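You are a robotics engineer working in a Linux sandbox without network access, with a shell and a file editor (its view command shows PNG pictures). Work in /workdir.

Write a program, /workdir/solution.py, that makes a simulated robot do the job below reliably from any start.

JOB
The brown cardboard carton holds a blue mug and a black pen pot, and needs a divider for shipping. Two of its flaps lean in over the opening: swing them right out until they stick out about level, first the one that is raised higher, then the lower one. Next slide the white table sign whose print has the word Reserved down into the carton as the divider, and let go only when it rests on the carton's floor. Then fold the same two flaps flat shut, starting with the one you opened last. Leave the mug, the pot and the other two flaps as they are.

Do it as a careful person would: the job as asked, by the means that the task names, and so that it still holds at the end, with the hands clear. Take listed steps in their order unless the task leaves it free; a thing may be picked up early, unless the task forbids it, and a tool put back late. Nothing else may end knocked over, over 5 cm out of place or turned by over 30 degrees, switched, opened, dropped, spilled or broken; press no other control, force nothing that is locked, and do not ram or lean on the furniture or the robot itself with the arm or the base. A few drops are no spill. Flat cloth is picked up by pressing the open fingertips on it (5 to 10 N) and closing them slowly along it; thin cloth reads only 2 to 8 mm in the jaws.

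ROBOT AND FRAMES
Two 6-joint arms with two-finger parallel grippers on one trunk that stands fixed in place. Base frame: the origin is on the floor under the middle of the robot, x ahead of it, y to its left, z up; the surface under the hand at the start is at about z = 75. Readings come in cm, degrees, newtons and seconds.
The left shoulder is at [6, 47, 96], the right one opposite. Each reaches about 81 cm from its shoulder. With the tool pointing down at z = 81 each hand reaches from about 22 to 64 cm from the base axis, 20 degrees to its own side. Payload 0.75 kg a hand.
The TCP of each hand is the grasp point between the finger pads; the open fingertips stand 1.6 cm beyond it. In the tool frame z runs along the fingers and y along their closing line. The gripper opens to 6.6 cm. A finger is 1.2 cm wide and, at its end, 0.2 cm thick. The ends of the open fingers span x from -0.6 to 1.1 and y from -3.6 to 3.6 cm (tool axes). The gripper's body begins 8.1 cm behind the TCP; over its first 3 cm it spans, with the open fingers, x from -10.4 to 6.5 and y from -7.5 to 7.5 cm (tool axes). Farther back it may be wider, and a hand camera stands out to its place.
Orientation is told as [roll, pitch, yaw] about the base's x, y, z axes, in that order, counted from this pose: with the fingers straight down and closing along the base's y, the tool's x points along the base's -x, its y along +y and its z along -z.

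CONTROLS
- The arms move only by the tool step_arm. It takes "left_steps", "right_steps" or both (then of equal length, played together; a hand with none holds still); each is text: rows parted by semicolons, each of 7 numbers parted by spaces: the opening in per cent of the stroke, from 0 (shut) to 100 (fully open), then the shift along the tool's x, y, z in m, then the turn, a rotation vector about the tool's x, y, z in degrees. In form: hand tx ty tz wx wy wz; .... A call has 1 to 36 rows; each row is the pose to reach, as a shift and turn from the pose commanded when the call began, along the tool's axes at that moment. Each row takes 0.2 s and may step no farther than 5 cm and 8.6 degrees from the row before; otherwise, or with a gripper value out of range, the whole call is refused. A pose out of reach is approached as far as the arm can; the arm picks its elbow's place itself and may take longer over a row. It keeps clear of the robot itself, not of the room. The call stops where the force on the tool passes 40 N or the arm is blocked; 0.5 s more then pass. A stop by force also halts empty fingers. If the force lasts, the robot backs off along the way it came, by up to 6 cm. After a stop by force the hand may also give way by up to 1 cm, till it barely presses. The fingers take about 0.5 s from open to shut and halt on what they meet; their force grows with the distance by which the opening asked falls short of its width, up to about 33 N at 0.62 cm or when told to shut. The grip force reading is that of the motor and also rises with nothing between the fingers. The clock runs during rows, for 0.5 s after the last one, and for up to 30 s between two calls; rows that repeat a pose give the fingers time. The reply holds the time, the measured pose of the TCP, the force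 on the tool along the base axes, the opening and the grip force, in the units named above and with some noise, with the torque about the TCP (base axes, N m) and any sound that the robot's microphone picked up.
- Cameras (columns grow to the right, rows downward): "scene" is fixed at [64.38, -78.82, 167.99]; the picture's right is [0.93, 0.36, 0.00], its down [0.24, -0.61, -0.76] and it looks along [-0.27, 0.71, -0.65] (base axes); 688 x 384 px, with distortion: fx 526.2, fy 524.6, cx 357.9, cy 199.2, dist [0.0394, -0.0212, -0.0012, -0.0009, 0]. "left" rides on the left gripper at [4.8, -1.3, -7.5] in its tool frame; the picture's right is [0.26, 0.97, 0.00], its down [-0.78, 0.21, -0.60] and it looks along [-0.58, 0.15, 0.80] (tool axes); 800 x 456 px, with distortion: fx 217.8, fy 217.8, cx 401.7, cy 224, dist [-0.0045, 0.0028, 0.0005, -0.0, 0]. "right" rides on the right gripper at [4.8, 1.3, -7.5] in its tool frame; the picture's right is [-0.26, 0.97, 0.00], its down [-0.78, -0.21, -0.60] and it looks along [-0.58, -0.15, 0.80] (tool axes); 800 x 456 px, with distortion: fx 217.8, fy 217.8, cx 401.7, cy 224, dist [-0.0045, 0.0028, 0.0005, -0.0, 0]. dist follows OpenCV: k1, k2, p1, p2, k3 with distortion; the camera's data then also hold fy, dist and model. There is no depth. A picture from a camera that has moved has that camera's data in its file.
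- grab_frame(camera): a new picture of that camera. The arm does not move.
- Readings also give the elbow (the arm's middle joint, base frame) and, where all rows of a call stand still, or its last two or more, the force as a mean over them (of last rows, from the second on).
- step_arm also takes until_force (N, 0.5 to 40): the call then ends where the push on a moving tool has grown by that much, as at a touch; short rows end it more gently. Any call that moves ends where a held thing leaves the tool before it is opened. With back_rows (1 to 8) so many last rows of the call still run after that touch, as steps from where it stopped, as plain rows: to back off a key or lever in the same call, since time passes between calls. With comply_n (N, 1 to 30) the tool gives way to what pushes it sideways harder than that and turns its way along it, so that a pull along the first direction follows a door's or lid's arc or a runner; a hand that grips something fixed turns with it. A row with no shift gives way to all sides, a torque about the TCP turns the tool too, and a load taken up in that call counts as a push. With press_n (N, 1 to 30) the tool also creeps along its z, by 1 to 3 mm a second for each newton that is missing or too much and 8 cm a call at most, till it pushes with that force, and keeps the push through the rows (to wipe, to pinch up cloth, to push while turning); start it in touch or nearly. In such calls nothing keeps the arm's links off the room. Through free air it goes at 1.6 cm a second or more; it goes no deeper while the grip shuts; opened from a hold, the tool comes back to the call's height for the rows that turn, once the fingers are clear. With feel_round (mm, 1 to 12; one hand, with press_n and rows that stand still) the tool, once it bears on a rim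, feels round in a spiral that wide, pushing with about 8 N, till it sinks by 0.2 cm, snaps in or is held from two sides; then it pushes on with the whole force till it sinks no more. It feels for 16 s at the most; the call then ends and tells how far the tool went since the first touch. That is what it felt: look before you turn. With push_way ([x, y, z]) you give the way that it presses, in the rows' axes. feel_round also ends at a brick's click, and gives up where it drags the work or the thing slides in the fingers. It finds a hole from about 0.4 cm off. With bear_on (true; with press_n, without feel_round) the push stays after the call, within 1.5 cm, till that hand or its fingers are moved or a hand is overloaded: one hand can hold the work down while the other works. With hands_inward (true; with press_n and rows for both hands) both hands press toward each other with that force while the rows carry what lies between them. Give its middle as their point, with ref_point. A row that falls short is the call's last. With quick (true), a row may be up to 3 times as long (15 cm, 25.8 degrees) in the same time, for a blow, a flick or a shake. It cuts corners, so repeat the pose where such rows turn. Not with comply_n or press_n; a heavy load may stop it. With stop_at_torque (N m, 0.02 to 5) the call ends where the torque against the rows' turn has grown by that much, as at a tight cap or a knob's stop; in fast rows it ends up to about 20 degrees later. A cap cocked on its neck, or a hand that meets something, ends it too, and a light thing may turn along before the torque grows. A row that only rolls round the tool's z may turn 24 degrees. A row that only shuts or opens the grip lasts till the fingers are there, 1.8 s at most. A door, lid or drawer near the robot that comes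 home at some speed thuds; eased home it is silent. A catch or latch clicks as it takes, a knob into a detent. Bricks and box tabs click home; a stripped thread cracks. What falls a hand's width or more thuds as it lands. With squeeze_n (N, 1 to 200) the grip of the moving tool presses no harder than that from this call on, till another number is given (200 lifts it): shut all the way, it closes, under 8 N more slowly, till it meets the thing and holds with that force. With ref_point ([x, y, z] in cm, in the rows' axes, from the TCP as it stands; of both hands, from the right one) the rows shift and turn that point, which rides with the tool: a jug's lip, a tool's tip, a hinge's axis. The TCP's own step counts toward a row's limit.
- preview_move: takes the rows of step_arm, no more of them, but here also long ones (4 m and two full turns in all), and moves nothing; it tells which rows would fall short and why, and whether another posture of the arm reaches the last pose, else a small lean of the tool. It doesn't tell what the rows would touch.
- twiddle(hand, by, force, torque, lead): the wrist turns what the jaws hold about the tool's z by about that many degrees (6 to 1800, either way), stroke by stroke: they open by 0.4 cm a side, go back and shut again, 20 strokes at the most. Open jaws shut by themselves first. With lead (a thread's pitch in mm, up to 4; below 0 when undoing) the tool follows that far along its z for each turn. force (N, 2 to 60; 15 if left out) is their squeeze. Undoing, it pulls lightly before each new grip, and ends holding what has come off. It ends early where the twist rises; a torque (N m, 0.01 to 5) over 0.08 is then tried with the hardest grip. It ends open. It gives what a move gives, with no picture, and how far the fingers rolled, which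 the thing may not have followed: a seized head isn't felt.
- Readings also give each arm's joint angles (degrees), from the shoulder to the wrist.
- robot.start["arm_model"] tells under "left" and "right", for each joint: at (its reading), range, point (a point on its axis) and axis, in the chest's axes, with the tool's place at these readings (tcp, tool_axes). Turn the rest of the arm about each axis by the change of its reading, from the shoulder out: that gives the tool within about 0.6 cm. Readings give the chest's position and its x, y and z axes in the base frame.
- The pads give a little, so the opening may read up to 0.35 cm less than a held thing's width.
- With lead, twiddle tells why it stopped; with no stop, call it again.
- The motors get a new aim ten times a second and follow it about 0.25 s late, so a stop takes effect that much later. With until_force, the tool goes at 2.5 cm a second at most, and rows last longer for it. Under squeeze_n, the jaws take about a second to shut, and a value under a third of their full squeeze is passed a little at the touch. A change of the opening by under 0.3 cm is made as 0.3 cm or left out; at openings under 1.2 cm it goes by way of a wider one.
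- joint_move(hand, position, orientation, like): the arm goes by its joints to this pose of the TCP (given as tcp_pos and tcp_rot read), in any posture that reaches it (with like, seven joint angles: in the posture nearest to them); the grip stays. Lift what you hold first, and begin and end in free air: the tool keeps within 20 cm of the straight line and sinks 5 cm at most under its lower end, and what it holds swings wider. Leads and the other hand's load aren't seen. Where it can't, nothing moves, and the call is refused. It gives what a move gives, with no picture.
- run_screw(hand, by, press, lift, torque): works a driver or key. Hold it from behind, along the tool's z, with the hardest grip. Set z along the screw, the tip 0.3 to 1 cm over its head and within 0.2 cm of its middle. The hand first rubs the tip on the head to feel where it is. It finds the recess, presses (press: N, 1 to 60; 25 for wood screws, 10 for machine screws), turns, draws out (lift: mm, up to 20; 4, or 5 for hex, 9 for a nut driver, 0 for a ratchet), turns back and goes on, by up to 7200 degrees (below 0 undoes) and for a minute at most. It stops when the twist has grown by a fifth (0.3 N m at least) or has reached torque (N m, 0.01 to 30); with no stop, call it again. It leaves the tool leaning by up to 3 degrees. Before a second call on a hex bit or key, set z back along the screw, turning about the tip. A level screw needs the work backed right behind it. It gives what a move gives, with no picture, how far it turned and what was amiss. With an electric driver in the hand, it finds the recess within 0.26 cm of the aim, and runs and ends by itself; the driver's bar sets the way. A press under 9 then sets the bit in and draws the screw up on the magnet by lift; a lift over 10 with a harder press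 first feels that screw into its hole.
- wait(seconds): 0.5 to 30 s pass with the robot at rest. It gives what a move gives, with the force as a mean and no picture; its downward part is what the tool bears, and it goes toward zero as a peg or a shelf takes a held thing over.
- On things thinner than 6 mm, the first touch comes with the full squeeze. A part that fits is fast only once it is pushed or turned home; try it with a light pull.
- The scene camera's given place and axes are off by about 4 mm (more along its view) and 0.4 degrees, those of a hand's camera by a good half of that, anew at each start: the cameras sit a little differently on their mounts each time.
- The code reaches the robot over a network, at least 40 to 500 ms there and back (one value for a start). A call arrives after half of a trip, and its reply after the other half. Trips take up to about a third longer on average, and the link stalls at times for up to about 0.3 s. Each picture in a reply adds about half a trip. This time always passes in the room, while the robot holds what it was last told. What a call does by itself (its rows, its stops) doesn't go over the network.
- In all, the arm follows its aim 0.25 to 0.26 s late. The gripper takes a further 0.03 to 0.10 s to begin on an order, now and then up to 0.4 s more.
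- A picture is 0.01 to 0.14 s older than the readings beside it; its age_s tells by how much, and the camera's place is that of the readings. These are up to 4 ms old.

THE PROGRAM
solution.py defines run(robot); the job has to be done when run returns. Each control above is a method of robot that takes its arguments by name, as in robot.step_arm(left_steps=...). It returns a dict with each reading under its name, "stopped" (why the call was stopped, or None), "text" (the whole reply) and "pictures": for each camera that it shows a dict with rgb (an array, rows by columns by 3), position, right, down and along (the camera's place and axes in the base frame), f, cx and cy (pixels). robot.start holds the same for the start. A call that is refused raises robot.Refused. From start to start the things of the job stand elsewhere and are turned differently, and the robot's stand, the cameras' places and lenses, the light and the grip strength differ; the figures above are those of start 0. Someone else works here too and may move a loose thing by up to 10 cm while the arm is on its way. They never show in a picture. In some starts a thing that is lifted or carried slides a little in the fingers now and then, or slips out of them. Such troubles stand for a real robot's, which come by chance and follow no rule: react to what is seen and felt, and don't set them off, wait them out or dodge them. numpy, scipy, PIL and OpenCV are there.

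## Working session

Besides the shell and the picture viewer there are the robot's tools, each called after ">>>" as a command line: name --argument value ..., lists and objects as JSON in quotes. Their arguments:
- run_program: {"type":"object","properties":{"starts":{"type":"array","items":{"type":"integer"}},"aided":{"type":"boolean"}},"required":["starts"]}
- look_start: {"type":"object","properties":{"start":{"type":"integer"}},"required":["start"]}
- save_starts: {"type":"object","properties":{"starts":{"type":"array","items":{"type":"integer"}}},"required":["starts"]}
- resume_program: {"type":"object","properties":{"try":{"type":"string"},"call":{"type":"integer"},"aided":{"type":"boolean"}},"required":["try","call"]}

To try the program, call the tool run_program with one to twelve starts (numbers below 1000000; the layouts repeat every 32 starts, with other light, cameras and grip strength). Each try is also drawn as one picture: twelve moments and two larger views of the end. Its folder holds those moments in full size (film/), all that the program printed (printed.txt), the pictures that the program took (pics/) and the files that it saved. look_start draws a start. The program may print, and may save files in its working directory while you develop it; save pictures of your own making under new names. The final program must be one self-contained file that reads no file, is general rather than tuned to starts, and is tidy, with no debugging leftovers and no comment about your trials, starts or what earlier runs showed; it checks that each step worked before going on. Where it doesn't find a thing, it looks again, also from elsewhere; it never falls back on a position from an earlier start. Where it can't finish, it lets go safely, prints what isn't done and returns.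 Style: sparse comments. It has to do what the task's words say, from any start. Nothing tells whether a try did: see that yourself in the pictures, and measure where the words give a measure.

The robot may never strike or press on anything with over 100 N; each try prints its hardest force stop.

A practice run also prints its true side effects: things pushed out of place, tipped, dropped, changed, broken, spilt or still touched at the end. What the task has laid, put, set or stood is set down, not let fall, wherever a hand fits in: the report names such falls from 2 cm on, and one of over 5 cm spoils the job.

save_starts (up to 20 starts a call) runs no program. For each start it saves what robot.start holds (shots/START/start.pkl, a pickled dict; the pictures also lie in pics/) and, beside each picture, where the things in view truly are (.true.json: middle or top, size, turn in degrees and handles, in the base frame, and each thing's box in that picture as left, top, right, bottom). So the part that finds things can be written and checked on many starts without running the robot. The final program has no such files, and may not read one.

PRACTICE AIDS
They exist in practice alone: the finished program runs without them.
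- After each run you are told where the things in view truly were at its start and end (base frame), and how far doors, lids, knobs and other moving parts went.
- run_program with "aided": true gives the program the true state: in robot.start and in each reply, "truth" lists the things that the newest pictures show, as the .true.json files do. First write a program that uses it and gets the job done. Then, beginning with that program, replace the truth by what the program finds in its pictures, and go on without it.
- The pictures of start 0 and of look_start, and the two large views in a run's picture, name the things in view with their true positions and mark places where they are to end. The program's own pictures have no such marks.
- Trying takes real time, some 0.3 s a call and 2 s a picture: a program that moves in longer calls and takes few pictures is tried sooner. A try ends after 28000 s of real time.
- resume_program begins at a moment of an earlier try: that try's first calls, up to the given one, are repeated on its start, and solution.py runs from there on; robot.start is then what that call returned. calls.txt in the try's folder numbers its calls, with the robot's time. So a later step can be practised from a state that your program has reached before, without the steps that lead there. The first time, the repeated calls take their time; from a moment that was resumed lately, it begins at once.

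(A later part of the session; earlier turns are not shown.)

```bash
cd /workdir && cat dev/p3_plan.py dev/dbg.py
```

```text
# ---------------------------------------------------------------- planning

def crowding(gap, wanted=3.5):
    return 0.4 * lack(gap, wanted) ** 2 + 15 * lack(gap, 1.3)


def leaning(arm, at, lean, sway, roll):
    """Tool attitudes at these places, counted from straight down as seen from the shoulder."""
    heading = np.degrees(np.arctan2(at[..., 1] - arm.shoulder[1], at[..., 0] - arm.shoulder[0]))
    return spin(2, heading) @ spin(1, -lean) @ spin(0, sway) @ spin(1, 180) @ spin(2, roll)


def plan_stroke(arm, finger, carton, i, goal, room, seed=0):
    """Joint path along which the hand swings flap i to the goal angle, and its cost.

    Finger 0 pushes with the shut hand, 1 or -1 with that finger of the open hand. The fingertip stays
    well inside the flap's edges; where, and how the tool leans, varies smoothly over the swing.
    The first and last poses stand off from the flap.
    """
    half, length = Carton.FLAPS[i][3:]
    begin = carton.angles[i]
    way = np.sign(goal - begin)
    shape, solids = arm.shape(Arm.OPEN * abs(finger)), carton.solids(without=i) + room
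    slab = [block([-0.15, -half, 0], [0.15, half, length])]
    tip = np.array([0.2, finger * Arm.OPEN / 2, 1.6])
    ridges = np.array([[x, y, -6.1] for x in (-2.8, 2.6) for y in ((0.4 * finger, 2.6 * finger) if finger else (-2.6, 2.6))])
    pushing = np.r_[[finger >= 0] * 6, [finger <= 0] * 6, [False] * (len(shape) - 3)]

    def poses(X, steps):
        t = np.linspace(0, 1, steps)[:, None]
        flap = carton.flap(i, begin + t[:, 0] * (goal - begin))
        knots = np.hstack([(1 - t) ** 2, 2 * t * (1 - t), t ** 2]) @ X.reshape(-1, 3, 5)
        along, radius, lean, sway, roll = np.moveaxis(knots, -1, 0)
        at = (flap @ shift(0, along, radius))[..., :3, 3]
        T = leaning(arm, at, lean, sway, roll)
        x, y, z = np.moveaxis(ridges @ np.swapaxes(T[..., :3, :3], -1, -2) @ flap[:, :3, :3], -1, 0)

        def overlap(grown):
            side = (half + grown - np.sign(y) * along[..., None]) / (np.abs(y) + 1e-6)
            end = (length + grown - radius[..., None]) / np.maximum(z, 1e-6)
            return np.maximum(way * x * np.minimum(np.minimum(side, end), 1), 0).max(-1)

        T[..., :3, 3] = at - T[..., :3, :3] @ tip - way * (overlap(0) + 0.15)[..., None] * flap[:, :3, 0]
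        order = np.r_[0, :steps, steps - 1]
        T, flap = T[:, order], flap[order]
        for end in (0, -1):
            T[:, end, :3, 3] -= way * 2.2 * flap[end, :3, 0]
        return T, flap, radius, (overlap(0.5) - overlap(-1.5)) / 2

    def cost(X):
        T, flap, radius, slope = poses(X, 4 + int(abs(goal - begin) / 18))
        q, spare = arm.solve(T)
        middles, radii = arm.balls(q, shape)
        others = (distance(middles, solids) - radii).min(-1)
        own = distance(carry(inv(flap), middles), slab) - radii
        each = arm.strain(q, spare) + crowding(others) + crowding(own[..., ~pushing].min(-1), 2.6)
        touch = 2 * lack(0.3, slope) ** 2 + 20 * lack(1.3, slope) + 0.04 * lack(radius, 10) ** 2
        return (each.mean(-1) + each.max(-1) + touch.mean(-1) + touch.max(-1) + 0.1 * lack(radius[:, -1], 10) ** 2
                + lack(own[:, 0, pushing].min(-1), 1.8) ** 2 + 2e-4 * (np.diff(q, axis=1) ** 2).sum((1, 2)))

    lo, hi = [-half + 2.5, 5, -45, -90, -180], [half - 2.5, length - 2.5, 100, 90, 180]
    steady = np.tile(np.random.default_rng(seed).uniform(lo, hi, (1500, 5)), 3)
    best, least = minimise(cost, lo * 3, hi * 3, 80, 70, steady, seed)
    return arm.solve(poses(best[None], 25)[0][0])[0], least


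def plan_swing(arms, carton, i, goal, room):
    """The longest good stroke toward the goal: arm, finger, joint path and the angle it ends at."""
    begin, found = carton.angles[i], []
    parts = max(1, min(6, round(abs(goal - begin) / 25)))
    for share in np.arange(parts, 0, -1) / parts:
        end = begin + share * (goal - begin)
        middle = carton.flap(i, (begin + end) / 2)[:3, 3]
        for finger in (0, 1, -1):
            for arm in sorted(arms, key=lambda arm: np.linalg.norm(middle - arm.shoulder)):
                if np.linalg.norm(middle - arm.shoulder) > 88:
                    continue
                path, cost = plan_stroke(arm, finger, carton, i, end, room)
                found.append((cost + 0.3 * abs(finger) + 3 * (1 - share) + (share < 1), arm, finger, path, end))
                best = min(found, key=lambda option: option[0])
                if best[0] < 1.2 + 3 * (1 - share) + (share < 1):
                    return best
    if not found:
        raise Trouble('the flap is out of reach')
    return best


def plan_push(arm, carton, move, i, room):
    """Joint path along which the shut hand slides the carton along one of its axes, and its cost.

    The hand pushes on the wall under flap i or, where that flap leans toward it, squarely on its free edge.
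    """
    way, far = carton.pose[:3, :2] @ move / np.hypot(*move), np.hypot(*move)
    shape, fingers, others = arm.shape(), 2 * len(Arm.FINGER), carton.solids()
    ahead = carton.flap(i, 0)[:3, 0] @ way > 0
    by_edge = ahead and carton.angles[i] < -20
    if by_edge:
        frame = carton.flap(i) @ shift(z=Carton.FLAPS[i][4]) @ spin(1, 90) @ spin(2, 180)
        pushed = others.pop(i)
    else:
        frame = carton.flap(i, 0) @ spin(2, 180 * ahead)
        pushed = block([0.15, -Carton.HALF_X, 0], [-10, Carton.HALF_X, -Carton.HEIGHT], frame)
        del others[4 + i]
    travel = np.r_[-2.0, np.linspace(0, far, 5), far - 2.0]

    def poses(X):
        at = (frame @ shift(*X[:, :3].T))[:, :3, 3]
        T = leaning(arm, at, *X[:, 3:].T)
        T[:, :3, 3] = at - 1.6 * T[:, :3, 2]
        return shift(*np.outer(way, travel)) @ T[:, None]

    def cost(X):
        T = poses(X)
        q, spare = arm.solve(T)
        middles, radii = arm.balls(q, shape)
        own, rest = distance(middles[:, 1], [pushed]) - radii, distance(middles[:, :2], others).min(1) - radii
        total = (arm.strain(q, spare) + crowding((distance(middles, room) - radii).min(-1), 2.5)).max(-1)
        if by_edge:
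            x, _, z = np.moveaxis(Arm.RIDGES @ np.swapaxes(T[:, 1, :3, :3], 1, 2) @ frame[:3, :3], -1, 0)
            total += (np.degrees(np.arctan2(x, z)).min(-1) / 8) ** 2 + ((carton.angles[i] + 62) / 5) ** 2 + 1
        return (total + 30 * np.abs(own[:, :fingers].min(-1)) + crowding(rest[:, :fingers].min(-1) + 0.5, 2.5)
                + crowding(np.minimum(own, rest)[:, fingers:].min(-1)) + (X[:, 1] / (5 if ahead and not by_edge else 3)) ** 2
                + 0.2 * (X[:, 2] + 4.5) ** 2)

    lo, hi = [-2, -11.5, -9, -45, -90, -180], [6, 11.5, -2.0, 100, 90, 180]
    best, least = minimise(cost, lo, hi, 120, 120, np.random.default_rng(0).uniform(lo, hi, (5000, 6)))
    return arm.solve(poses(best[None])[0])[0], least


def plan_slide(arms, carton, move, room):
    """The best push for that move: its joint path, its cost and the arm."""
    return min(((*plan_push(arm, carton, move, i, room), arm) for arm in arms for i in ((2,) if move[0] else (0, 1))),
               key=lambda plan: plan[1])


def room_needed(arms, carton, i, goal, room):
    """The least move, in the carton's axes, after which flap i swings out freely and can be lifted again."""
    moves = np.vstack([grid((0, 1), (-14, 14.1, 0.5)), grid((-18, 18.1, 0.5), (0, 1))])
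    fars, opened = np.hypot(*moves.T), [k for k in (0, 1) if k == i or carton.angles[k] > 0]
    cost = 2.0 * (fars > 0) + 0.1 * fars
    for k in range(4):
        swept = carton.flap_points(k, np.linspace(0, goal + 5, 9) if k < 2 else None).reshape(-1, 3)
        gaps = distance(swept + (moves @ carton.pose[:3, :2].T)[:, None], room).min(1)
        short = lack(gaps, np.where(fars > 0, 1.8, 0.4))
        if k > 1:
            cost += 10 * lack(gaps, min(gaps[fars == 0][0], 1.8))
        else:
            cost += 10 * short if k in opened else np.minimum(short, 1) * (fars > 0)
    found = []
    while len(found) < 6 and (not found or min(found)[0] > cost.min()):
        move = moves[cost.argmin()]
        after = Carton(*carton.slid(move).state[:3], goal + 3, goal + 3, *carton.angles[2:])
        lifting = max(plan_swing(arms, after, k, goal - 30, room)[0] for k in opened)
        pushing = plan_slide(arms, carton, move, room)[1] if move.any() else 0
        found.append((cost.min() + lack(6, lifting) + lack(6, pushing), *move))
        cost[np.hypot(*(moves - move).T) < (4 if pushing < 25 else np.hypot(*move))] = np.inf
    return np.array(min(found)[1:])


def plan_transit(arm, a, b, shape, solids, seed=0):
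    """Joint path from a to b that keeps clear of the solids, and the clearance along it."""
    t = (1 - np.cos(np.linspace(0, np.pi, 32)))[:, None] / 2
    bulge = np.hstack([6.75 * t * (1 - t) ** 2, 6.75 * t * t * (1 - t), np.sqrt(t) * (1 - t) ** 4, np.sqrt(1 - t) * t ** 4])
    lo, hi = np.minimum(arm.lo, np.minimum(a, b)), np.maximum(arm.hi, np.maximum(a, b))

    def paths(X):
        return np.clip(a + t * (b - a) + bulge @ X.reshape(-1, 4, 6), lo, hi)

    def cost(X):
        q = paths(X)
        middles, radii = arm.balls(q, shape)
        gap = (distance(middles, solids) - radii).min(-1)
        steps = np.linalg.norm(np.diff(middles[:, :, 0], axis=1), axis=-1)
        near = crowding(gap[:, 1:-1] - 0.15 * steps[:, 1:], 5.0) + 0.5 * lack(arm.stretch(q[:, 1:-1]), 13) ** 2
        return near.mean(-1) + 0.3 * near.max(-1) + 0.01 * steps.sum(-1) + 2e-4 * (np.diff(q, axis=1) ** 2).sum((1, 2))

    span = np.tile([40, 50, 50, 50, 50, 40], 4)
    rng = np.random.default_rng(seed)
    seeds = np.vstack([np.zeros(24), rng.uniform(-1, 1, (200, 24)) * span * rng.uniform(0, 0.7, (200, 1))])
    best, _ = minimise(cost, -span, span, 50, 45, seeds, seed)
    path = paths(best[None])[0]
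    return path, arm.clearance(path, shape, solids)


def plan_look(arm, points, far, normal, slant, faces, solids, earlier=(), seed=0):
    """Joints from which the hand's camera sees the points past its fingers, and a cost.

    The camera should be about that far away, within a range of angles from a surface's normal,
    and apart from its earlier places.
    """
    shape, middle = arm.shape(), points.mean(0)

    def cost(q):
        T = arm.tool(q)
        camera = T @ arm.mount
        eye = camera[:, :3, 3]
        x, y, z = np.moveaxis(carry(inv(camera), points), -1, 0)
        x, y = x / np.maximum(z, 1), y / np.maximum(z, 1)
        out = np.minimum(4 * (lack(1.3, np.abs(x)) + lack(y, -0.9) + lack(-0.3, y)), 1) + 0.1 * np.abs(y + 0.6)
        out = np.maximum(np.minimum(out, 2), ~in_sight(points, eye[:, None], faces))
        away = np.linalg.norm(eye - middle, axis=1)
        angle = np.degrees(np.arccos(np.abs((eye - middle) @ normal) / away))
        total = (5 * out.mean(1) + 3 * np.log(away / far) ** 2 + ((angle - np.clip(angle, *slant)) / 22) ** 2
                 + arm.strain(q, arm.solve(T)[1] - 2) + crowding(arm.clearance(q, shape, solids), 7.0)
                 + 2e-5 * ((q - arm.goal) ** 2).sum(1))
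        return total + sum(1.5 * lack(np.linalg.norm(eye - place, axis=1) / far, 0.6) for place in earlier)

    lo, hi = np.maximum(arm.lo, [-70, -80, 0, -95, 25, -180]), np.minimum(arm.hi, [100, 90, 180, 95, 180, 180])
    return minimise(cost, lo, hi, 60, 50, np.random.default_rng(seed).uniform(lo, hi, (3000, 6)), seed)


def pose_cost(arm, T, shape, solids):
    q, spare = arm.solve(T)
    return arm.strain(q, spare) + crowding(arm.clearance(q, shape, solids), 3.0)


def hand_gap(A, a, B, b):
    """Least gap between two sets of balls carried by the poses A and B."""
    between = carry(A, a[:, :3])[..., :, None, :] - carry(B, b[:, :3])[..., None, :, :]
    return (np.linalg.norm(between, axis=-1) - a[:, 3, None] - b[:, 3]).min((-1, -2))


def places(carton, count):
    """Poses for the sign between the mug and the pot, with a cost for being off the ideal."""
    rng = np.random.default_rng(0)
    off = rng.uniform(-1, 1, (count, 4)) * np.linspace(0, 1, count)[:, None] ** 0.5 * [1.5, 2.0, 20, 9]
    off = np.vstack([off, off])
    T = (carton.pose @ shift(off[:, 0], off[:, 1], Carton.FLOOR + Sign.FOOT * np.sin(np.radians(np.abs(off[:, 3]))))
         @ spin(2, off[:, 2] + np.repeat([90, -90], count)) @ spin(0, off[:, 3]))
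    gap = (distance(carry(T, Sign.BALLS[:, :3]), carton.solids()) - Sign.BALLS[:, 3]).min(-1)
    return T, ((off / [1.2, 1.5, 9, 3.5]) ** 2).sum(-1) + 2 * lack(gap, 2.6) ** 2


def place_costs(arm, grips, carton, room, count):
    """For each grip, the best place for the sign and its cost."""
    T, off = places(carton, count)
    tools = T @ grips[:, None]
    cost = off + sum(arm.strain(*arm.solve(shift(0, 0, up) @ tools)) for up in (-0.5, 3))
    cost[grips[:, 2, 2] > -0.3] += 500
    good = cost < cost.min(1, keepdims=True) + 12
    good &= cost < cost.min() + 60
    cost[~good] = 1e3
    q = arm.solve(tools[good])[0]
    cost[good] += crowding(arm.clearance(q, arm.shape(2.0), carton.solids() + room), 3.0)
    return T[cost.argmin(1)], cost.min(1)


def way_out(sign, carton):
    """The short level shift after which the sign can be lifted past the flaps."""
    heading, far = np.meshgrid(np.radians(np.arange(0, 360, 15)), np.arange(0, 22, 1.5))
    moves = np.stack([far * np.cos(heading), far * np.sin(heading), 0 * far], -1).reshape(-1, 1, 1, 3)
    points, solids = carry(sign, Sign.BALLS[:, :3]), carton.solids()
    sliding = distance(points + moves * np.linspace(0, 1, 6)[:, None, None], solids).min(-1)
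    rising = distance(points + moves + UP * np.arange(0, 16, 2)[:, None, None], solids).min((1, 2))
    cost = 0.1 * far.ravel() + lack(rising, 3.0) ** 2 + 3 * lack(sliding.min(1), min(sliding[0, 0], 2.0))
    return shift(*moves[cost.argmin(), 0, 0])


def all_grips():
    """Grips on the sign's top edge and on the long edges of its foot, and what speaks against each."""
    along, depth, slant, turned = grid((-8, 9, 2), (2.0, 3.3, 1.2), (-50, 51, 10), (0, 2)).T
    grips = [Sign.grip(along, depth, slant, turned)]
    cost = [(along / 6) ** 2 + (slant / 45) ** 2 + 0.3 * (3.2 - depth)]
    along, side, slant, turned = grid((-6, 7, 3), (-1, 2, 2), (-45, 46, 15), (0, 2)).T
    grips.append(Sign.foot_grip(along, side, slant, turned))
    cost.append(3 + (along / 4) ** 2 + (slant / 30) ** 2)
    grips, cost = np.vstack(grips), np.concatenate(cost)
    gap = (distance(carry(grips, Arm.BODY[:, :3]), Sign.solids(np.eye(4))) - Arm.BODY[:, 3]).min(-1)
    return grips[gap > 0.8], (cost + 2 * lack(gap, 1.8) ** 2)[gap > 0.8]


def pick_costs(arm, grips, sign, carton, room):
    out, solids = way_out(sign, carton), carton.solids() + room
    tools, shape = sign @ grips, arm.shape(Sign.opening(sign))
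    return (pose_cost(arm, tools, shape, solids) + pose_cost(arm, tools @ shift(0, 0, -6), shape, solids)
            + arm.strain(*arm.solve(shift(0, 0, 3) @ out @ tools)))


def passing_costs(arm, grip, grips):
    """The cost of a handover from one grip to each of the others."""
    return 4 + crowding(hand_gap(grip, arm.shape(), grips, arm.shape(Arm.OPEN)), 4.0)


def onward_costs(arms, carton, room):
    """For each arm and grip, the cost of getting the sign into the carton, with up to two handovers."""
    grips, own = all_grips()
    passing = np.array([passing_costs(arms[0], grip, grips) for grip in grips])
    cost = own + [place_costs(arm, grips, carton, room, 120)[1] for arm in arms]
    for _ in range(2):
        cost = np.minimum(cost, own + (passing + cost[::-1, None]).min(-1))
    return cost


def plan_aside(arm, held, near, cartons, room):
    """A free place on the desk near that point where the hand can set the sign down."""
    rng = np.random.default_rng(0)
    T = on_desk(rng.uniform([25, -60, -180], [70, 70, 180], (6000, 3))) @ Sign.RESTS[rng.integers(3, size=6000)]
    solids = [solid for carton in cartons for solid in carton.solids()]
    gap = distance(carry(T, Sign.BALLS[:, :3]), solids + room[:-1]).min(-1)
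    cost = sum(pose_cost(arm, shift(z=up) @ T @ inv(held), arm.shape(3.5), solids + room) for up in (0, 5))
    return T[np.argmin(cost + lack(gap, 6.0) ** 2 + 0.1 * np.linalg.norm(T[:, :2, 3] - near[:2], axis=1) + 9 * (T[:, 2, 2] < 0))]


def plan_handover(giver, held, taker, grip, solids, desk):
    """Pose of the sign at which both hands reach their grips, and its cost."""
    holding, opened = giver.shape(0, held), taker.shape(Arm.OPEN)

    def pose(X):
        return shift(*X[:, :3].T) @ spin(2, X[:, 3]) @ spin(1, X[:, 4]) @ spin(0, X[:, 5])

    def cost(X):
        T = pose(X)
        total = 2 * np.log1p((X[:, 4:] / [35, 17]) ** 2).sum(-1) + 0.03 * (X[:, 2] - TABLE)
        total += 0.02 * lack(carry(T, Sign.BALLS[:, :3])[..., 0].min(-1), desk.pose[0, 3] - Desk.HALF + 5) ** 2
        clouds = []
        for arm, tool, shape in ((giver, T @ inv(held), holding), (taker, T @ grip, opened),
                                 (taker, T @ grip @ shift(0, 0, -7), opened)):
            q, spare = arm.solve(tool)
            middles, radii = arm.balls(q, shape)
            total += arm.strain(q, spare - 2) + crowding((distance(middles, solids) - radii).min(-1), 5.0)
            clouds.append((middles[:, -9:], radii[-9:]))
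        (a, ra), (b, rb) = clouds[:2]
        return total + crowding((np.linalg.norm(a[:, :, None] - b[:, None], axis=-1) - ra[:, None] - rb).min((1, 2)), 6)

    roll = 30 if min(-grip[2, 2], -held[2, 2]) > 0.3 else 120
    lo, hi = [22, -35, TABLE + 4, -200, -40, -roll], [65, 35, 125, 200, 40, roll]
    best, least = minimise(cost, lo, hi, 100, 50, np.random.default_rng(0).uniform(lo, hi, (50 * roll, 6)))
    return pose(best[None])[0], least




# ---- development harness
import pickle, time, traceback, functools, builtins
np.set_printoptions(linewidth=200, precision=1, suppress=True)
LOG = open('log.txt', 'w'); BRIEF = []
def log(*a): builtins.print(*a, file=LOG, flush=True)
def print(*a): log(*a); BRIEF.append(' '.join(map(str, a)))
class Spy:
    def __init__(s, robot):
        s.r = robot; s.start = robot.start; s.Refused = robot.Refused; s.n = 0; s.t = 0; s.truth = {}; s.note(robot.start)
    def note(s, r):
        s.t = r.get('t', s.t)
        for t in r.get('truth', []) or []:
            if t['name'] == 'table sign' and t['centre'][0] > 78: continue
            s.truth[t['name']] = t
    def __getattr__(s, k):
        def call(**kw):
            s.n += 1
            try: r = getattr(s.r, k)(**kw)
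            except s.Refused as e:
                print('REFUSED', s.n, k, str(e)[:200]); raise
            s.note(r)
            extra = [l for l in r['text'].split('\n') if not l.startswith(('t:', 'left_', 'right_', 'chest', 'left joints', 'right joints', 'stops so far'))]
            if k != 'grab_frame' and (r['stopped'] or extra): print('!!', s.n, k, str(extra)[:110])
            return r
        return call
VIEWS = []; EVENTS = []; JOB = []
def vs_truth(job):
    t = job.robot.truth; out = ''
    if 'carton near flap' in t and 'carton far flap' in t and job.carton:
        a, b = np.array(t['carton near flap']['pivot']), np.array(t['carton far flap']['pivot'])
        e = job.carton.state[:3] - [*((a + b) / 2)[:2], np.degrees(np.arctan2(*(b - a)[[1, 0]])) - 90]; e[2] = (e[2] + 180) % 360 - 180
        out += ' dC %s true %s' % (e, [t['carton %s flap' % k]['now'] for k in ('near', 'far', 'wall') if 'carton %s flap' % k in t])
    if 'table sign' in t and job.sign_pose() is not None:
        g = t['table sign']; S = job.sign_pose(); c = carry(S, np.array([[0, 0, 5.4]]))[0]
        out += ' dS %s yaw %.0f tilt %.0f/%s' % (c - g['centre'], (np.degrees(np.arctan2(S[1, 0], S[0, 0])) - g['yaw'] + 90) % 180 - 90, np.degrees(np.arccos(min(1, S[2, 2]))), g['tilt'])
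    return out
def wrap(name):
    f = getattr(Job, name)
    @functools.wraps(f)
    def g(job, *a, **k):
        t0 = time.time(); r = 'raised'; JOB[:] = [job]
        try:
            r = f(job, *a, **k); return r
        finally:
            C = job.carton.state if job.carton else None
            show = r if isinstance(r, (bool, np.bool_, str)) else getattr(r, 'side', '')
            log('%4d %4.0fs %s%s %s C %s%s [%.0fs]' % (job.robot.n, job.robot.t, name, tuple(round(x) for x in a if isinstance(x, (int, float, np.integer))), show, C, vs_truth(job), time.time() - t0))
            EVENTS.append(dict(n=job.robot.n, name=name, carton=C, sign=job.sign_pose(), desk=job.desk and job.desk.pose, offsets=[h.offset for h in job.hands], q=[h.q for h in job.hands], held=[h.held for h in job.hands], truth=dict(job.robot.truth), scene=job.scene, home=job.home))
            if name == 'calibrate': log('     offsets', [h.offset for h in job.hands], 'scene', untwist(inv(camera_pose(job.robot.start['pictures']['scene'])) @ job.scene), len(a[0]))
            if name == 'find_desk': log('     desk', job.desk.pose[:2, 3])
            if name == 'stroke': BRIEF.append('f%d>%.0f' % (a[0], job.carton.angles[a[0]]))
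            if name in ('slide', 'hand_over', 'pick', 'set_down', 'set_aside'): BRIEF.append(name)
    setattr(Job, name, g)
for _n in [n for n in 'find_carton calibrate find_desk find_sign inspect_sign see_carton stroke slide see_held take pick hand_over set_down set_aside recover see_sign'.split() if hasattr(Job, n)]: wrap(_n)
_view = Job.view
def view(job, hand=None):
    v = _view(job, hand)
    VIEWS.append(dict(n=job.robot.n, cam=hand.side if hand else 'scene', pose=v.pose, doubt=v.doubt, q=[h.q for h in job.hands], width=[h.width for h in job.hands], carton=job.carton and job.carton.state, sign=job.sign_pose(), truth=dict(job.robot.truth)))
    return v
Job.view = view
def spy(name, fmt):
    f = globals()[name]
    def g(*a, **k):
        r = f(*a, **k); log('       ', name, fmt(r, a)); return r
    globals()[name] = g
spy('word_match', lambda r, a: '%.2f' % r)
spy('edge_aside', lambda r, a: '%.2f %.2f' % r)
spy('room_needed', lambda r, a: r)
spy('track_carton', lambda r, a: '%d views %s' % (len(a[0]), r and r.state))
spy('fit_sign', lambda r, a: '%s share %.2f left %s' % (untwist(r[0]), r[1], r[2]))
spy('plan_swing', lambda r, a: 'cost %.1f %s finger %d to %.0f' % (r[0], r[1].side, r[2], r[4]))
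spy('plan_slide', lambda r, a: 'cost %.1f %s move %s' % (r[1], r[2].side, a[2]))
spy('orient_carton', lambda r, a: '%s %s' % (r[0].state, r[1]))
spy('plan_handover', lambda r, a: '%s cost %.1f' % (untwist(r[0]), r[1]))
spy('place_costs', lambda r, a: '%s %.1f' % (a[0].side, r[1].min()))
_run = run
def run(robot):
    s = Spy(robot)
    try: _run(s)
    except Exception: print(traceback.format_exc()[-900:])
    finally:
        pickle.dump((VIEWS, EVENTS), open('log.pkl', 'wb'))
        builtins.print(' | '.join(BRIEF)[-1500:], '| %d calls %.0f s' % (s.n, s.t))
```

>>> run_program --starts '[24,17,9,11,12,14]' --aided true

```text
start 24: the program ran to its end; ended at 824 s after 290 calls; force stops 0; side effects: carton flap room was changed; picture: runs/015_start24/film.png
truly, at the start (base frame, cm): carton near flap middle [59.2, -38.6, 94.0], turned to -35.1 degrees (shut -90.0, open 104.0); carton far flap middle [40.4, -38.5, 91.9], turned to -60.2 degrees (shut -90.0, open 72.0); table sign middle [35.4, 14.7, 80.4], turned 179.0 degrees; carton wall flap middle [48.9, -24.0, 96.6], turned to 3.0 degrees (shut -90.0, open 3.0); open carton middle [48.8, -38.5, 82.0], turned 90.0 degrees; carton room flap middle [48.7, -57.7, 85.0], turned to 128.2 degrees (shut -90.0, open 128.0); wet wipes pack middle [74.3, -40.5, 92.6]
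truly, at the end (base frame, cm): carton near flap middle [55.1, -36.3, 88.5], turned to -90.0 degrees (shut -90.0, open 104.0); carton far flap middle [40.8, -40.8, 88.5], turned to -90.0 degrees (shut -90.0, open 72.0); table sign middle [46.3, -37.7, 80.8], turned -159.0 degrees; carton wall flap middle [43.6, -24.6, 96.6], turned to 3.1 degrees (shut -90.0, open 3.0)
truly, parts that move: carton near flap turns from -90 (shut) to 104 (open) degrees: -35.1 at the start, -90 to 92.5 on the way, -90 at the end; carton far flap turns from -90 (shut) to 72 (open) degrees: -60.2 at the start, -90 to 96.3 on the way, -90 at the end; carton wall flap turns from -90 (shut) to 3 (open) degrees: 3 at the start, 3 to 3.7 on the way, 3.1 at the end; carton room flap turns from -90 (shut) to 128 (open) degrees: 128.2 at the start, 128.2 to 143.4 on the way, 143.4 at the end; ink pad lid turns from 0 (shut) to 178 (open) degrees: 178 at the start, 178 to 178 on the way, 178 at the end; back leaf of the table 8 card turns from 0 (shut) to 180 (open) degrees: -0 at the start, -0 to -0 on the way, -0 at the end
slide | f0>80 | f0>80 | f0>80 | slide | f1>96 | pick | hand_over | set_down | f1>-90 | f0>-9 | !! 240 step_arm ['heard: thud'] | f0>-90 | slide | slide | slide | 290 calls 824 s

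start 17: the program ran to its end; ended at 799 s after 265 calls; force stops 14, the hardest at 40 N; side effects: carton flap room was changed; picture: runs/015_start17/film.png
truly, at the start (base frame, cm): carton near flap middle [61.7, -34.5, 94.0], turned to -35.1 degrees (shut -90.0, open 104.0); carton far flap middle [43.1, -32.1, 91.9], turned to -60.2 degrees (shut -90.0, open 72.0); table sign middle [43.4, 11.4, 80.4], turned -150.0 degrees; carton room flap middle [48.9, -52.2, 85.0], turned to 128.2 degrees (shut -90.0, open 128.0); carton wall flap middle [53.3, -18.8, 96.6], turned to 3.0 degrees (shut -90.0, open 3.0); open carton middle [51.4, -33.2, 82.0], turned 83.0 degrees; place card middle [30.0, -65.9, 75.1], turned -85.0 degrees; pen pot middle [52.6, -23.8, 80.3], turned 83.0 degrees
truly, at the end (base frame, cm): carton near flap middle [68.2, -28.1, 88.6], turned to 89.1 degrees (shut -90.0, open 104.0); carton far flap middle [40.0, -32.8, 88.5], turned to -90.0 degrees (shut -90.0, open 72.0); table sign middle [47.5, -31.3, 80.8], turned -175.0 degrees; carton room flap middle [50.3, -49.2, 83.8], turned to 144.3 degrees (shut -90.0, open 128.0); carton wall flap middle [44.9, -17.2, 96.6], turned to 3.6 degrees (shut -90.0, open 3.0)
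truly, parts that move: carton near flap turns from -90 (shut) to 104 (open) degrees: -35.1 at the start, -35.3 to 123.5 on the way, 89.1 at the end; carton far flap turns from -90 (shut) to 72 (open) degrees: -60.2 at the start, -90 to 96.7 on the way, -90 at the end; carton room flap turns from -90 (shut) to 128 (open) degrees: 128.2 at the start, 128.2 to 144.3 on the way, 144.3 at the end; carton wall flap turns from -90 (shut) to 3 (open) degrees: 3 at the start, 3 to 3.6 on the way, 3.6 at the end; back leaf of the table 8 card turns from 0 (shut) to 180 (open) degrees: -0 at the start, -0 to -0 on the way, -0 at the end; left cable flap turns from 0 (shut) to 100 (open) degrees: -0 at the start, -0 to -0 on the way, -0 at the end
are from after  | f0>88 | !! 240 step_arm ['stopped in row 12 (right hand): the force on the tool passed its limit at 40 N (the readings are from after  | !! 241 step_arm ['stopped in row 10 (right hand): the force on the tool passed its limit at 40 N (the readings are from after  | !! 243 step_arm ['stopped in row 8 (right hand): the force on the tool passed its limit at 40 N (the readings are from after t | f0>88 | Setback: the right arm was stopped: stopped in row 8 (right hand): the force on the tool passed its limit at 40 N (the readings are from after the stop); the commanded pose is now the measured one. | !! 246 step_arm ['stopped in row 7 (right hand): the force on the tool passed its limit at 40 N (the readings are from after t | Setback: the right arm was stopped: stopped in row 7 (right hand): the force on the tool passed its limit at 40 N (the readings are from after the stop); the commanded pose is now the measured one. | !! 249 step_arm ['stopped in row 7 (right hand): the force on the tool passed its limit at 40 N (the readings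 are from after t | Setback: the right arm was stopped: stopped in row 7 (right hand): the force on the tool passed its limit at 40 N (the readings are from after the stop); the commanded pose is now the measured one. | f0>87 | Setback: no hand gets at the flap. | f0>88 | Setback: no hand gets at the flap. | f0>87 | Setback: no hand gets at the flap. | Not done (it went wrong again and again): shutting the flaps, sliding the carton back. | 265 calls 799 s

start 9: the program ran to its end; ended at 532 s after 166 calls; force stops 0; side effects: none; picture: runs/015_start9/film.png
truly, at the start (base frame, cm): carton near flap middle [48.1, -0.1, 94.0], turned to -35.1 degrees (shut -90.0, open 104.0); carton far flap middle [35.4, -13.9, 91.9], turned to -60.2 degrees (shut -90.0, open 72.0); table sign middle [44.9, 21.3, 80.4], turned -161.0 degrees; carton wall flap middle [30.4, 2.2, 96.6], turned to 3.0 degrees (shut -90.0, open 3.0); carton room flap middle [55.2, -20.7, 85.0], turned to 128.2 degrees (shut -90.0, open 128.0); mug middle [46.9, -15.5, 80.1], turned -133.0 degrees; open carton middle [41.1, -7.7, 82.0], turned 137.0 degrees; pen pot middle [34.1, -1.3, 80.3], turned 137.0 degrees; place card middle [30.0, -45.2, 75.1], turned -85.0 degrees
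truly, at the end (base frame, cm): carton near flap middle [46.2, -2.2, 88.5], turned to -90.0 degrees (shut -90.0, open 104.0); carton far flap middle [36.0, -13.2, 88.5], turned to -90.0 degrees (shut -90.0, open 72.0); table sign middle [41.6, -7.7, 80.8], turned -133.0 degrees; place card middle [30.0, -45.2, 75.1], turned -85.0 degrees; place card middle [30.0, -62.2, 75.1], turned -92.0 degrees
truly, parts that move: carton near flap turns from -90 (shut) to 104 (open) degrees: -35.1 at the start, -90 to 99.9 on the way, -90 at the end; carton far flap turns from -90 (shut) to 72 (open) degrees: -60.2 at the start, -90 to 95.9 on the way, -90 at the end; carton wall flap turns from -90 (shut) to 3 (open) degrees: 3 at the start, 3 to 3.1 on the way, 3.1 at the end; carton room flap turns from -90 (shut) to 128 (open) degrees: 128.2 at the start, 128.2 to 128.9 on the way, 128.9 at the end; back leaf of the table 9 card turns from 0 (shut) to 180 (open) degrees: -0 at the start, -0 to -0 on the way, -0 at the end; back leaf of the table 8 card turns from 0 (shut) to 180 (open) degrees: -0 at the start, -0 to -0 on the way, -0 at the end
f0>99 | f1>96 | pick | Setback: the sign does not show under the hand. | pick | hand_over | set_down | f1>-90 | !! 157 step_arm ['heard: thud'] | f0>-89 | 166 calls 532 s

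start 11: the program ran to its end; ended at 576 s after 179 calls; force stops 0; side effects: none; picture: runs/015_start11/film.png
truly, at the start (base frame, cm): carton near flap middle [63.9, -17.3, 94.0], turned to -35.1 degrees (shut -90.0, open 104.0); carton far flap middle [45.3, -19.8, 91.9], turned to -60.2 degrees (shut -90.0, open 72.0); table sign middle [33.8, 23.5, 80.4], turned 73.0 degrees; carton wall flap middle [51.7, -4.3, 96.6], turned to 3.0 degrees (shut -90.0, open 3.0); carton room flap middle [56.1, -37.7, 85.0], turned to 128.2 degrees (shut -90.0, open 128.0); mug middle [53.1, -28.4, 80.1], turned -172.0 degrees; open carton middle [53.6, -18.7, 82.0], turned 98.0 degrees; pen pot middle [52.3, -9.3, 80.3], turned 98.0 degrees; place card middle [30.0, -48.3, 75.1], turned -85.0 degrees; back leaf of the table 9 card middle [30.0, -48.3, 75.0], turned to -0.0 degrees (shut 0.0, open 180.0)
truly, at the end (base frame, cm): carton near flap middle [60.7, -17.2, 88.5], turned to -90.0 degrees (shut -90.0, open 104.0); carton far flap middle [45.8, -19.0, 88.5], turned to -90.0 degrees (shut -90.0, open 72.0); table sign middle [52.6, -18.4, 80.8], turned 9.0 degrees; place card middle [30.0, -48.3, 75.1], turned -85.0 degrees
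truly, parts that move: carton near flap turns from -90 (shut) to 104 (open) degrees: -35.1 at the start, -90 to 97.7 on the way, -90 at the end; carton far flap turns from -90 (shut) to 72 (open) degrees: -60.2 at the start, -90 to 96.5 on the way, -90 at the end; carton wall flap turns from -90 (shut) to 3 (open) degrees: 3 at the start, 2.9 to 3.1 on the way, 2.9 at the end; carton room flap turns from -90 (shut) to 128 (open) degrees: 128.2 at the start, 128.2 to 129.5 on the way, 129.5 at the end; back leaf of the table 9 card turns from 0 (shut) to 180 (open) degrees: -0 at the start, -0 to -0 on the way, -0 at the end; back leaf of the table 8 card turns from 0 (shut) to 180 (open) degrees: -0 at the start, -0 to -0 on the way, -0 at the end
slide | f0>97 | f1>96 | pick | hand_over | set_down | f1>-90 | f0>-90 | slide | 179 calls 575 s

start 12: the program ran to its end; ended at 471 s after 174 calls; force stops 0; side effects: none; picture: runs/015_start12/film.png
truly, at the start (base frame, cm): carton near flap middle [45.6, -25.5, 94.0], turned to -35.1 degrees (shut -90.0, open 104.0); carton far flap middle [61.4, -15.3, 91.9], turned to -60.2 degrees (shut -90.0, open 72.0); table sign middle [60.0, 27.2, 80.4], turned -118.0 degrees; carton room flap middle [43.9, -3.8, 85.0], turned to 128.2 degrees (shut -90.0, open 128.0); carton wall flap middle [62.2, -32.1, 96.6], turned to 3.0 degrees (shut -90.0, open 3.0); mug middle [50.6, -11.0, 80.1], turned 33.0 degrees
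truly, at the end (base frame, cm): carton near flap middle [48.0, -24.0, 88.5], turned to -90.0 degrees (shut -90.0, open 104.0); carton far flap middle [60.6, -15.8, 88.5], turned to -90.0 degrees (shut -90.0, open 72.0); table sign middle [54.8, -19.9, 80.8], turned -147.0 degrees; place card middle [33.2, -49.0, 75.1], turned -85.0 degrees
truly, parts that move: carton near flap turns from -90 (shut) to 104 (open) degrees: -35.1 at the start, -90 to 97.2 on the way, -90 at the end; carton far flap turns from -90 (shut) to 72 (open) degrees: -60.2 at the start, -90 to 101.9 on the way, -90 at the end; carton room flap turns from -90 (shut) to 128 (open) degrees: 128.2 at the start, 128.2 to 128.9 on the way, 128.9 at the end; carton wall flap turns from -90 (shut) to 3 (open) degrees: 3 at the start, 3 to 3.1 on the way, 3.1 at the end; back leaf of the table 9 card turns from 0 (shut) to 180 (open) degrees: -0 at the start, -0 to -0 on the way, -0 at the end; right cable flap turns from 0 (shut) to 100 (open) degrees: -0 at the start, -0 to -0 on the way, -0 at the end
f0>96 | f1>103 | pick | hand_over | set_down | f1>-59 | f1>-90 | f0>-89 | 174 calls 471 s

start 14: the program ran to its end; ended at 586 s after 207 calls; force stops 0; side effects: none; picture: runs/015_start14/film.png
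truly, at the start (base frame, cm): carton near flap middle [56.0, -0.3, 94.0], turned to -35.1 degrees (shut -90.0, open 104.0); carton far flap middle [38.3, -6.4, 91.9], turned to -60.2 degrees (shut -90.0, open 72.0); table sign middle [49.4, 34.6, 80.4], turned 14.0 degrees; carton wall flap middle [41.4, 10.1, 96.6], turned to 3.0 degrees (shut -90.0, open 3.0); open carton middle [46.2, -3.7, 82.0], turned 109.0 degrees; mug middle [47.6, -13.2, 80.1], turned -161.0 degrees; pen pot middle [43.1, 5.3, 80.3], turned 109.0 degrees; carton room flap middle [52.5, -21.8, 85.0], turned to 128.2 degrees (shut -90.0, open 128.0); place card middle [33.9, -39.0, 75.1], turned -85.0 degrees; back leaf of the table 9 card middle [33.9, -39.0, 75.0], turned to -0.0 degrees (shut 0.0, open 180.0)
truly, at the end (base frame, cm): carton near flap middle [53.3, -1.2, 88.5], turned to -90.0 degrees (shut -90.0, open 104.0); carton far flap middle [39.2, -6.1, 88.5], turned to -90.0 degrees (shut -90.0, open 72.0); table sign middle [46.2, -3.3, 80.8], turned -161.0 degrees; place card middle [33.9, -56.0, 75.1], turned -92.0 degrees; place card middle [33.9, -39.0, 75.1], turned -85.0 degrees
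truly, parts that move: carton near flap turns from -90 (shut) to 104 (open) degrees: -35.1 at the start, -90 to 99.6 on the way, -90 at the end; carton far flap turns from -90 (shut) to 72 (open) degrees: -60.2 at the start, -90 to 97.4 on the way, -90 at the end; carton wall flap turns from -90 (shut) to 3 (open) degrees: 3 at the start, 3 to 3.1 on the way, 3.1 at the end; carton room flap turns from -90 (shut) to 128 (open) degrees: 128.2 at the start, 128.2 to 128.9 on the way, 128.9 at the end; back leaf of the table 9 card turns from 0 (shut) to 180 (open) degrees: -0 at the start, -0 to -0 on the way, -0 at the end; right cable flap turns from 0 (shut) to 100 (open) degrees: -0 at the start, -0 to -0 on the way, -0 at the end; left latch of the clear box turns from 0 (shut) to 158 (open) degrees: 158 at the start, 158 to 158 on the way, 158 at the end; back leaf of the table 8 card turns from 0 (shut) to 180 (open) degrees: -0 at the start, -0 to -0 on the way, -0 at the end
f0>83 | f0>99 | f1>98 | pick | hand_over | set_down | f1>-90 | f0>37 | f0>11 | !! 198 step_arm ['heard: thud'] | f0>-90 | 207 calls 586 s
```

```bash
cd /workdir && grep -v "^        \(track\|orient\|fit_sign\|word\|place_c\)" runs/015_start24/log.txt | cut -c1-210 | head -70
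```

```text
   5   10s find_carton()  C [ 48.  -38.3  89.4 -35.9 -58.9   3.  128. ] dC [-0.8  0.2 -0.2] true [-35.1, -60.2, 3.0] [5s]
  29   84s calibrate()  C [ 48.4 -39.   90.1 -35.8 -58.7   3.1 126.4] dC [-0.4 -0.5  0.5] true [-35.1, -60.2, 3.0] [1s]
     offsets [array([-0. , -0.1, -0.1,  0.2,  1.5, -0.3]), array([ 0.3,  0.1, -0.1, -1.7, -0.7, -3.9])] scene [ 1.6  0.1 -0.2 -0.  -0.5 -0.5] 7
  29   84s find_desk()  C [ 48.4 -39.   90.1 -35.8 -58.7   3.1 126.4] dC [-0.4 -0.5  0.5] true [-35.1, -60.2, 3.0] [1s]
     desk [ 76.4 -43.1]
  33   96s inspect_sign(1,)  C [ 48.4 -39.   90.1 -35.8 -58.7   3.1 126.4] dC [-0.4 -0.5  0.5] true [-35.1, -60.2, 3.0] [12s]
  33   96s find_sign()  C [ 48.4 -39.   90.1 -35.8 -58.7   3.1 126.4] dC [-0.4 -0.5  0.5] true [-35.1, -60.2, 3.0] [18s]
        plan_swing cost 0.6 right finger 1 to 65
        plan_slide cost 1.5 right move [ 0. 12.]
        room_needed [ 0. 12.]
        plan_slide cost 1.5 right move [ 0. 12.]
  47  150s see_carton()  C [ 36.5 -38.8  95.1 -35.7 -60.6   2.8 127.1] dC [-0.2 -0.6  0.1] true [-35.3, -63.0, 3.0] dS [-0.  -0.1 -0. ] yaw 1 tilt 0/0 [7s]
  47  150s slide() True C [ 36.5 -38.8  95.1 -35.7 -60.6   2.8 127.1] dC [-0.2 -0.6  0.1] true [-35.3, -63.0, 3.0] dS [-0.  -0.1 -0. ] yaw 1 tilt 0/0 [69s]
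        plan_swing cost 0.8 right finger 1 to 65
        room_needed [0. 0.]
        plan_swing cost 0.1 right finger 0 to 95
  71  210s see_carton(0,)  C [ 36.7 -38.6  95.1  80.4 -62.4   2.5 127.2] dC [-0.2 -0.5  0.5] true [80.1, -63.1, 3.0] dS [-0.  -0.1 -0. ] yaw 1 tilt 0/0 [45s]
  71  210s stroke(0, 95)  C [ 36.7 -38.6  95.1  80.4 -62.4   2.5 127.2] dC [-0.2 -0.5  0.5] true [80.1, -63.1, 3.0] dS [-0.  -0.1 -0. ] yaw 1 tilt 0/0 [72s]
        plan_swing cost 0.8 right finger 1 to 65
        room_needed [0. 0.]
        plan_swing cost 0.0 right finger 0 to 95
  94  262s see_carton(0,)  C [ 36.9 -38.7  95.1  80.  -62.7   2.5 126.9] dC [-0.1 -0.7  0.5] true [80.1, -63.1, 3.0] dS [-0.  -0.1 -0. ] yaw 1 tilt 0/0 [45s]
  94  262s stroke(0, 95)  C [ 36.9 -38.7  95.1  80.  -62.7   2.5 126.9] dC [-0.1 -0.7  0.5] true [80.1, -63.1, 3.0] dS [-0.  -0.1 -0. ] yaw 1 tilt 0/0 [64s]
        plan_swing cost 0.8 right finger 1 to 65
        room_needed [0. 0.]
        plan_swing cost 0.0 right finger 0 to 95
 117  314s see_carton(0,)  C [ 36.6 -38.6  95.1  80.  -62.    2.3 127.1] dC [-0.3 -0.6  0.4] true [80.1, -63.2, 3.0] dS [-0.  -0.1 -0. ] yaw 1 tilt 0/0 [41s]
 117  314s stroke(0, 95)  C [ 36.6 -38.6  95.1  80.  -62.    2.3 127.1] dC [-0.3 -0.6  0.4] true [80.1, -63.2, 3.0] dS [-0.  -0.1 -0. ] yaw 1 tilt 0/0 [62s]
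        plan_swing cost 0.8 right finger 1 to 65
        plan_swing cost 32.9 left finger 1 to 65
        plan_slide cost 1.7 right move [18.  0.]
        room_needed [18.  0.]
        plan_slide cost 1.7 right move [18.  0.]
 133  382s see_carton()  C [ 37.1 -24.4 120.3  81.8 -62.5   2.9 126.6] dC [-0.  -0.9 -0.1] true [88.5, -63.9, 3.1] dS [-0.  -0.1 -0. ] yaw 1 tilt 0/0 [16s]
 133  382s slide() True C [ 37.1 -24.4 120.3  81.8 -62.5   2.9 126.6] dC [-0.  -0.9 -0.1] true [88.5, -63.9, 3.1] dS [-0.  -0.1 -0. ] yaw 1 tilt 0/0 [88s]
        plan_swing cost 0.7 left finger 0 to 65
        plan_swing cost 0.4 right finger 1 to 65
        room_needed [0. 0.]
        plan_swing cost 1.0 right finger 0 to 95
 148  425s see_carton(1,)  C [ 37.7 -23.6 121.2  80.7  96.1   2.8 128.8] dC [ 0.3 -0.1  0.9] true [89.6, 96.0, 3.1] dS [-0.  -0.1 -0. ] yaw 1 tilt 0/0 [28s]
 148  425s stroke(1, 95)  C [ 37.7 -23.6 121.2  80.7  96.1   2.8 128.8] dC [ 0.3 -0.1  0.9] true [89.6, 96.0, 3.1] dS [-0.  -0.1 -0. ] yaw 1 tilt 0/0 [72s]
 152  443s inspect_sign(0,)  C [ 37.7 -23.6 121.2  80.7  96.1   2.8 128.8] dC [ 0.3 -0.1  0.9] true [90.0, 96.0, 3.1] [21s]
 152  443s see_sign()  C [ 37.7 -23.6 121.2  80.7  96.1   2.8 128.8] dC [ 0.3 -0.1  0.9] true [90.0, 96.0, 3.1] dS [ 0.  -0.1 -0. ] yaw 1 tilt 0/0 [21s]
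        edge_aside -0.60 0.29
 160  467s take()  C [ 37.7 -23.6 121.2  80.7  96.1   2.8 128.8] dC [ 0.3 -0.1  0.9] true [90.5, 96.1, 3.2] dS [ 0.   0.5 -0.1] yaw -0 tilt 0/0 [15s]
 163  470s pick()  C [ 37.7 -23.6 121.2  80.7  96.1   2.8 128.8] dC [ 0.3 -0.1  0.7] true [90.6, 96.1, 3.2] dS [ 0.  -0.1 -0.1] yaw 0 tilt 1/1 [33s]
        plan_handover [  32.7    6.5   81.     7.5    1.5 -149.5] cost 0.2
 169  489s see_held()  C [ 37.7 -23.6 121.2  80.7  96.1   2.8 128.8] dC [ 0.3 -0.1  0.7] true [91.0, 96.1, 3.2] dS [-0.5 -0.2 -1.2] yaw 0 tilt 8/9 [13s]
        edge_aside 0.30 0.25
 176  505s take()  C [ 37.7 -23.6 121.2  80.7  96.1   2.8 128.8] dC [ 0.3 -0.1  0.7] true [91.4, 96.1, 3.3] dS [-0.5 -0.2 -1.1] yaw 0 tilt 8/9 [20s]
 178  508s hand_over()  C [ 37.7 -23.6 121.2  80.7  96.1   2.8 128.8] dC [ 0.3 -0.1  0.7] true [91.4, 96.1, 3.3] dS [-0.4 -0.3 -0.7] yaw 0 tilt 8/8 [52s]
 182  514s see_held()  C [ 37.7 -23.6 121.2  80.7  96.1   2.8 128.8] dC [ 0.3 -0.1  0.7] true [91.6, 96.2, 3.3] dS [-0.3 -0.4 -0.4] yaw 1 tilt 8/8 [10s]
        edge_aside 0.10 0.47
 201  551s set_down()  C [ 37.7 -23.6 121.2  80.7  96.1   2.8 128.8] dC [ 0.3 -0.1  0.7] true [92.3, 96.3, 3.3] dS [ 1.3  0.1 -0.4] yaw 0 tilt 0/0 [35s]
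        plan_swing cost 1.2 right finger 0 to -92
 217  589s see_carton(1,)  C [ 37.4 -24.  121.1  78.1 -90.4   3.5 130.7] dC [ 0.  -0.5  0.7] true [92.5, -90.0, 3.3] dS [ 1.3  0.1 -0.4] yaw 0 tilt 0/0 [19s]
 217  589s stroke(1, -92)  C [ 37.4 -24.  121.1  78.1 -90.4   3.5 130.7] dC [ 0.  -0.5  0.7] true [92.5, -90.0, 3.3] dS [ 1.3  0.1 -0.4] yaw 0 tilt 0/0 [49s]
        plan_swing cost 4.1 left finger 1 to -7
 233  653s see_carton(0,)  C [ 37.5 -24.4 119.7  -9.2 -88.9   3.6 131.2] dC [-0.2 -0.4  1.1] true [-8.3, -90.0, 3.3] dS [ 1.1  0.5 -0.4] yaw 2 tilt 0/0 [16s]
 233  653s stroke(0, -92)  C [ 37.5 -24.4 119.7  -9.2 -88.9   3.6 131.2] dC [-0.2 -0.4  1.1] true [-8.3, -90.0, 3.3] dS [ 1.1  0.5 -0.4] yaw 2 tilt 0/0 [80s]
        plan_swing cost 0.1 right finger 0 to -92
!! 240 step_arm ['heard: thud']
 249  697s see_carton(0,)  C [ 37.5 -24.4 119.2 -89.7 -89.4   3.1 131.3] dC [-0.1 -0.5  0.6] true [-90.0, -90.0, 3.4] dS [ 1.1  0.5 -0.4] yaw 2 tilt 0/0 [16s]
 249  697s stroke(0, -92)  C [ 37.5 -24.4 119.2 -89.7 -89.4   3.1 131.3] dC [-0.1 -0.5  0.6] true [-90.0, -90.0, 3.4] dS [ 1.1  0.5 -0.4] yaw 2 tilt 0/0 [47s]
        plan_slide cost 0.6 right move [-18.1   0. ]
 265  751s see_carton()  C [ 45.  -40.4 124.5 -90.2 -90.1   3.6 132.2] dC [ 0.3 -0.2  0.5] true [-90.0, -90.0, 3.4] dS [-5.7 15.9 -0.4] yaw -4 tilt 0/0 [11s]
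 265  751s slide() True C [ 45.  -40.4 124.5 -90.2 -90.1   3.6 132.2] dC [ 0.3 -0.2  0.5] true [-90.0, -90.0, 3.4] dS [ 1.7 -0.  -0.4] yaw 1 tilt 0/0 [74s]
        plan_slide cost 0.0 right move [ 0.  -3.6]
 277  783s see_carton()  C [ 47.  -35.  107.4 -90.1 -89.2   3.4 132.8] dC [ 0.1 -0.1  0.8] true [-90.0, -90.0, 3.1] dS [-0.2 -5.2 -0.4] yaw 16 tilt 0/0 [10s]
 277  783s slide() True C [ 47.  -35.  107.4 -90.1 -89.2   3.4 132.8] dC [ 0.1 -0.1  0.8] true [-90.0, -90.0, 3.1] dS [ 2.1  0.1 -0.4] yaw -1 tilt 0/0 [42s]
```

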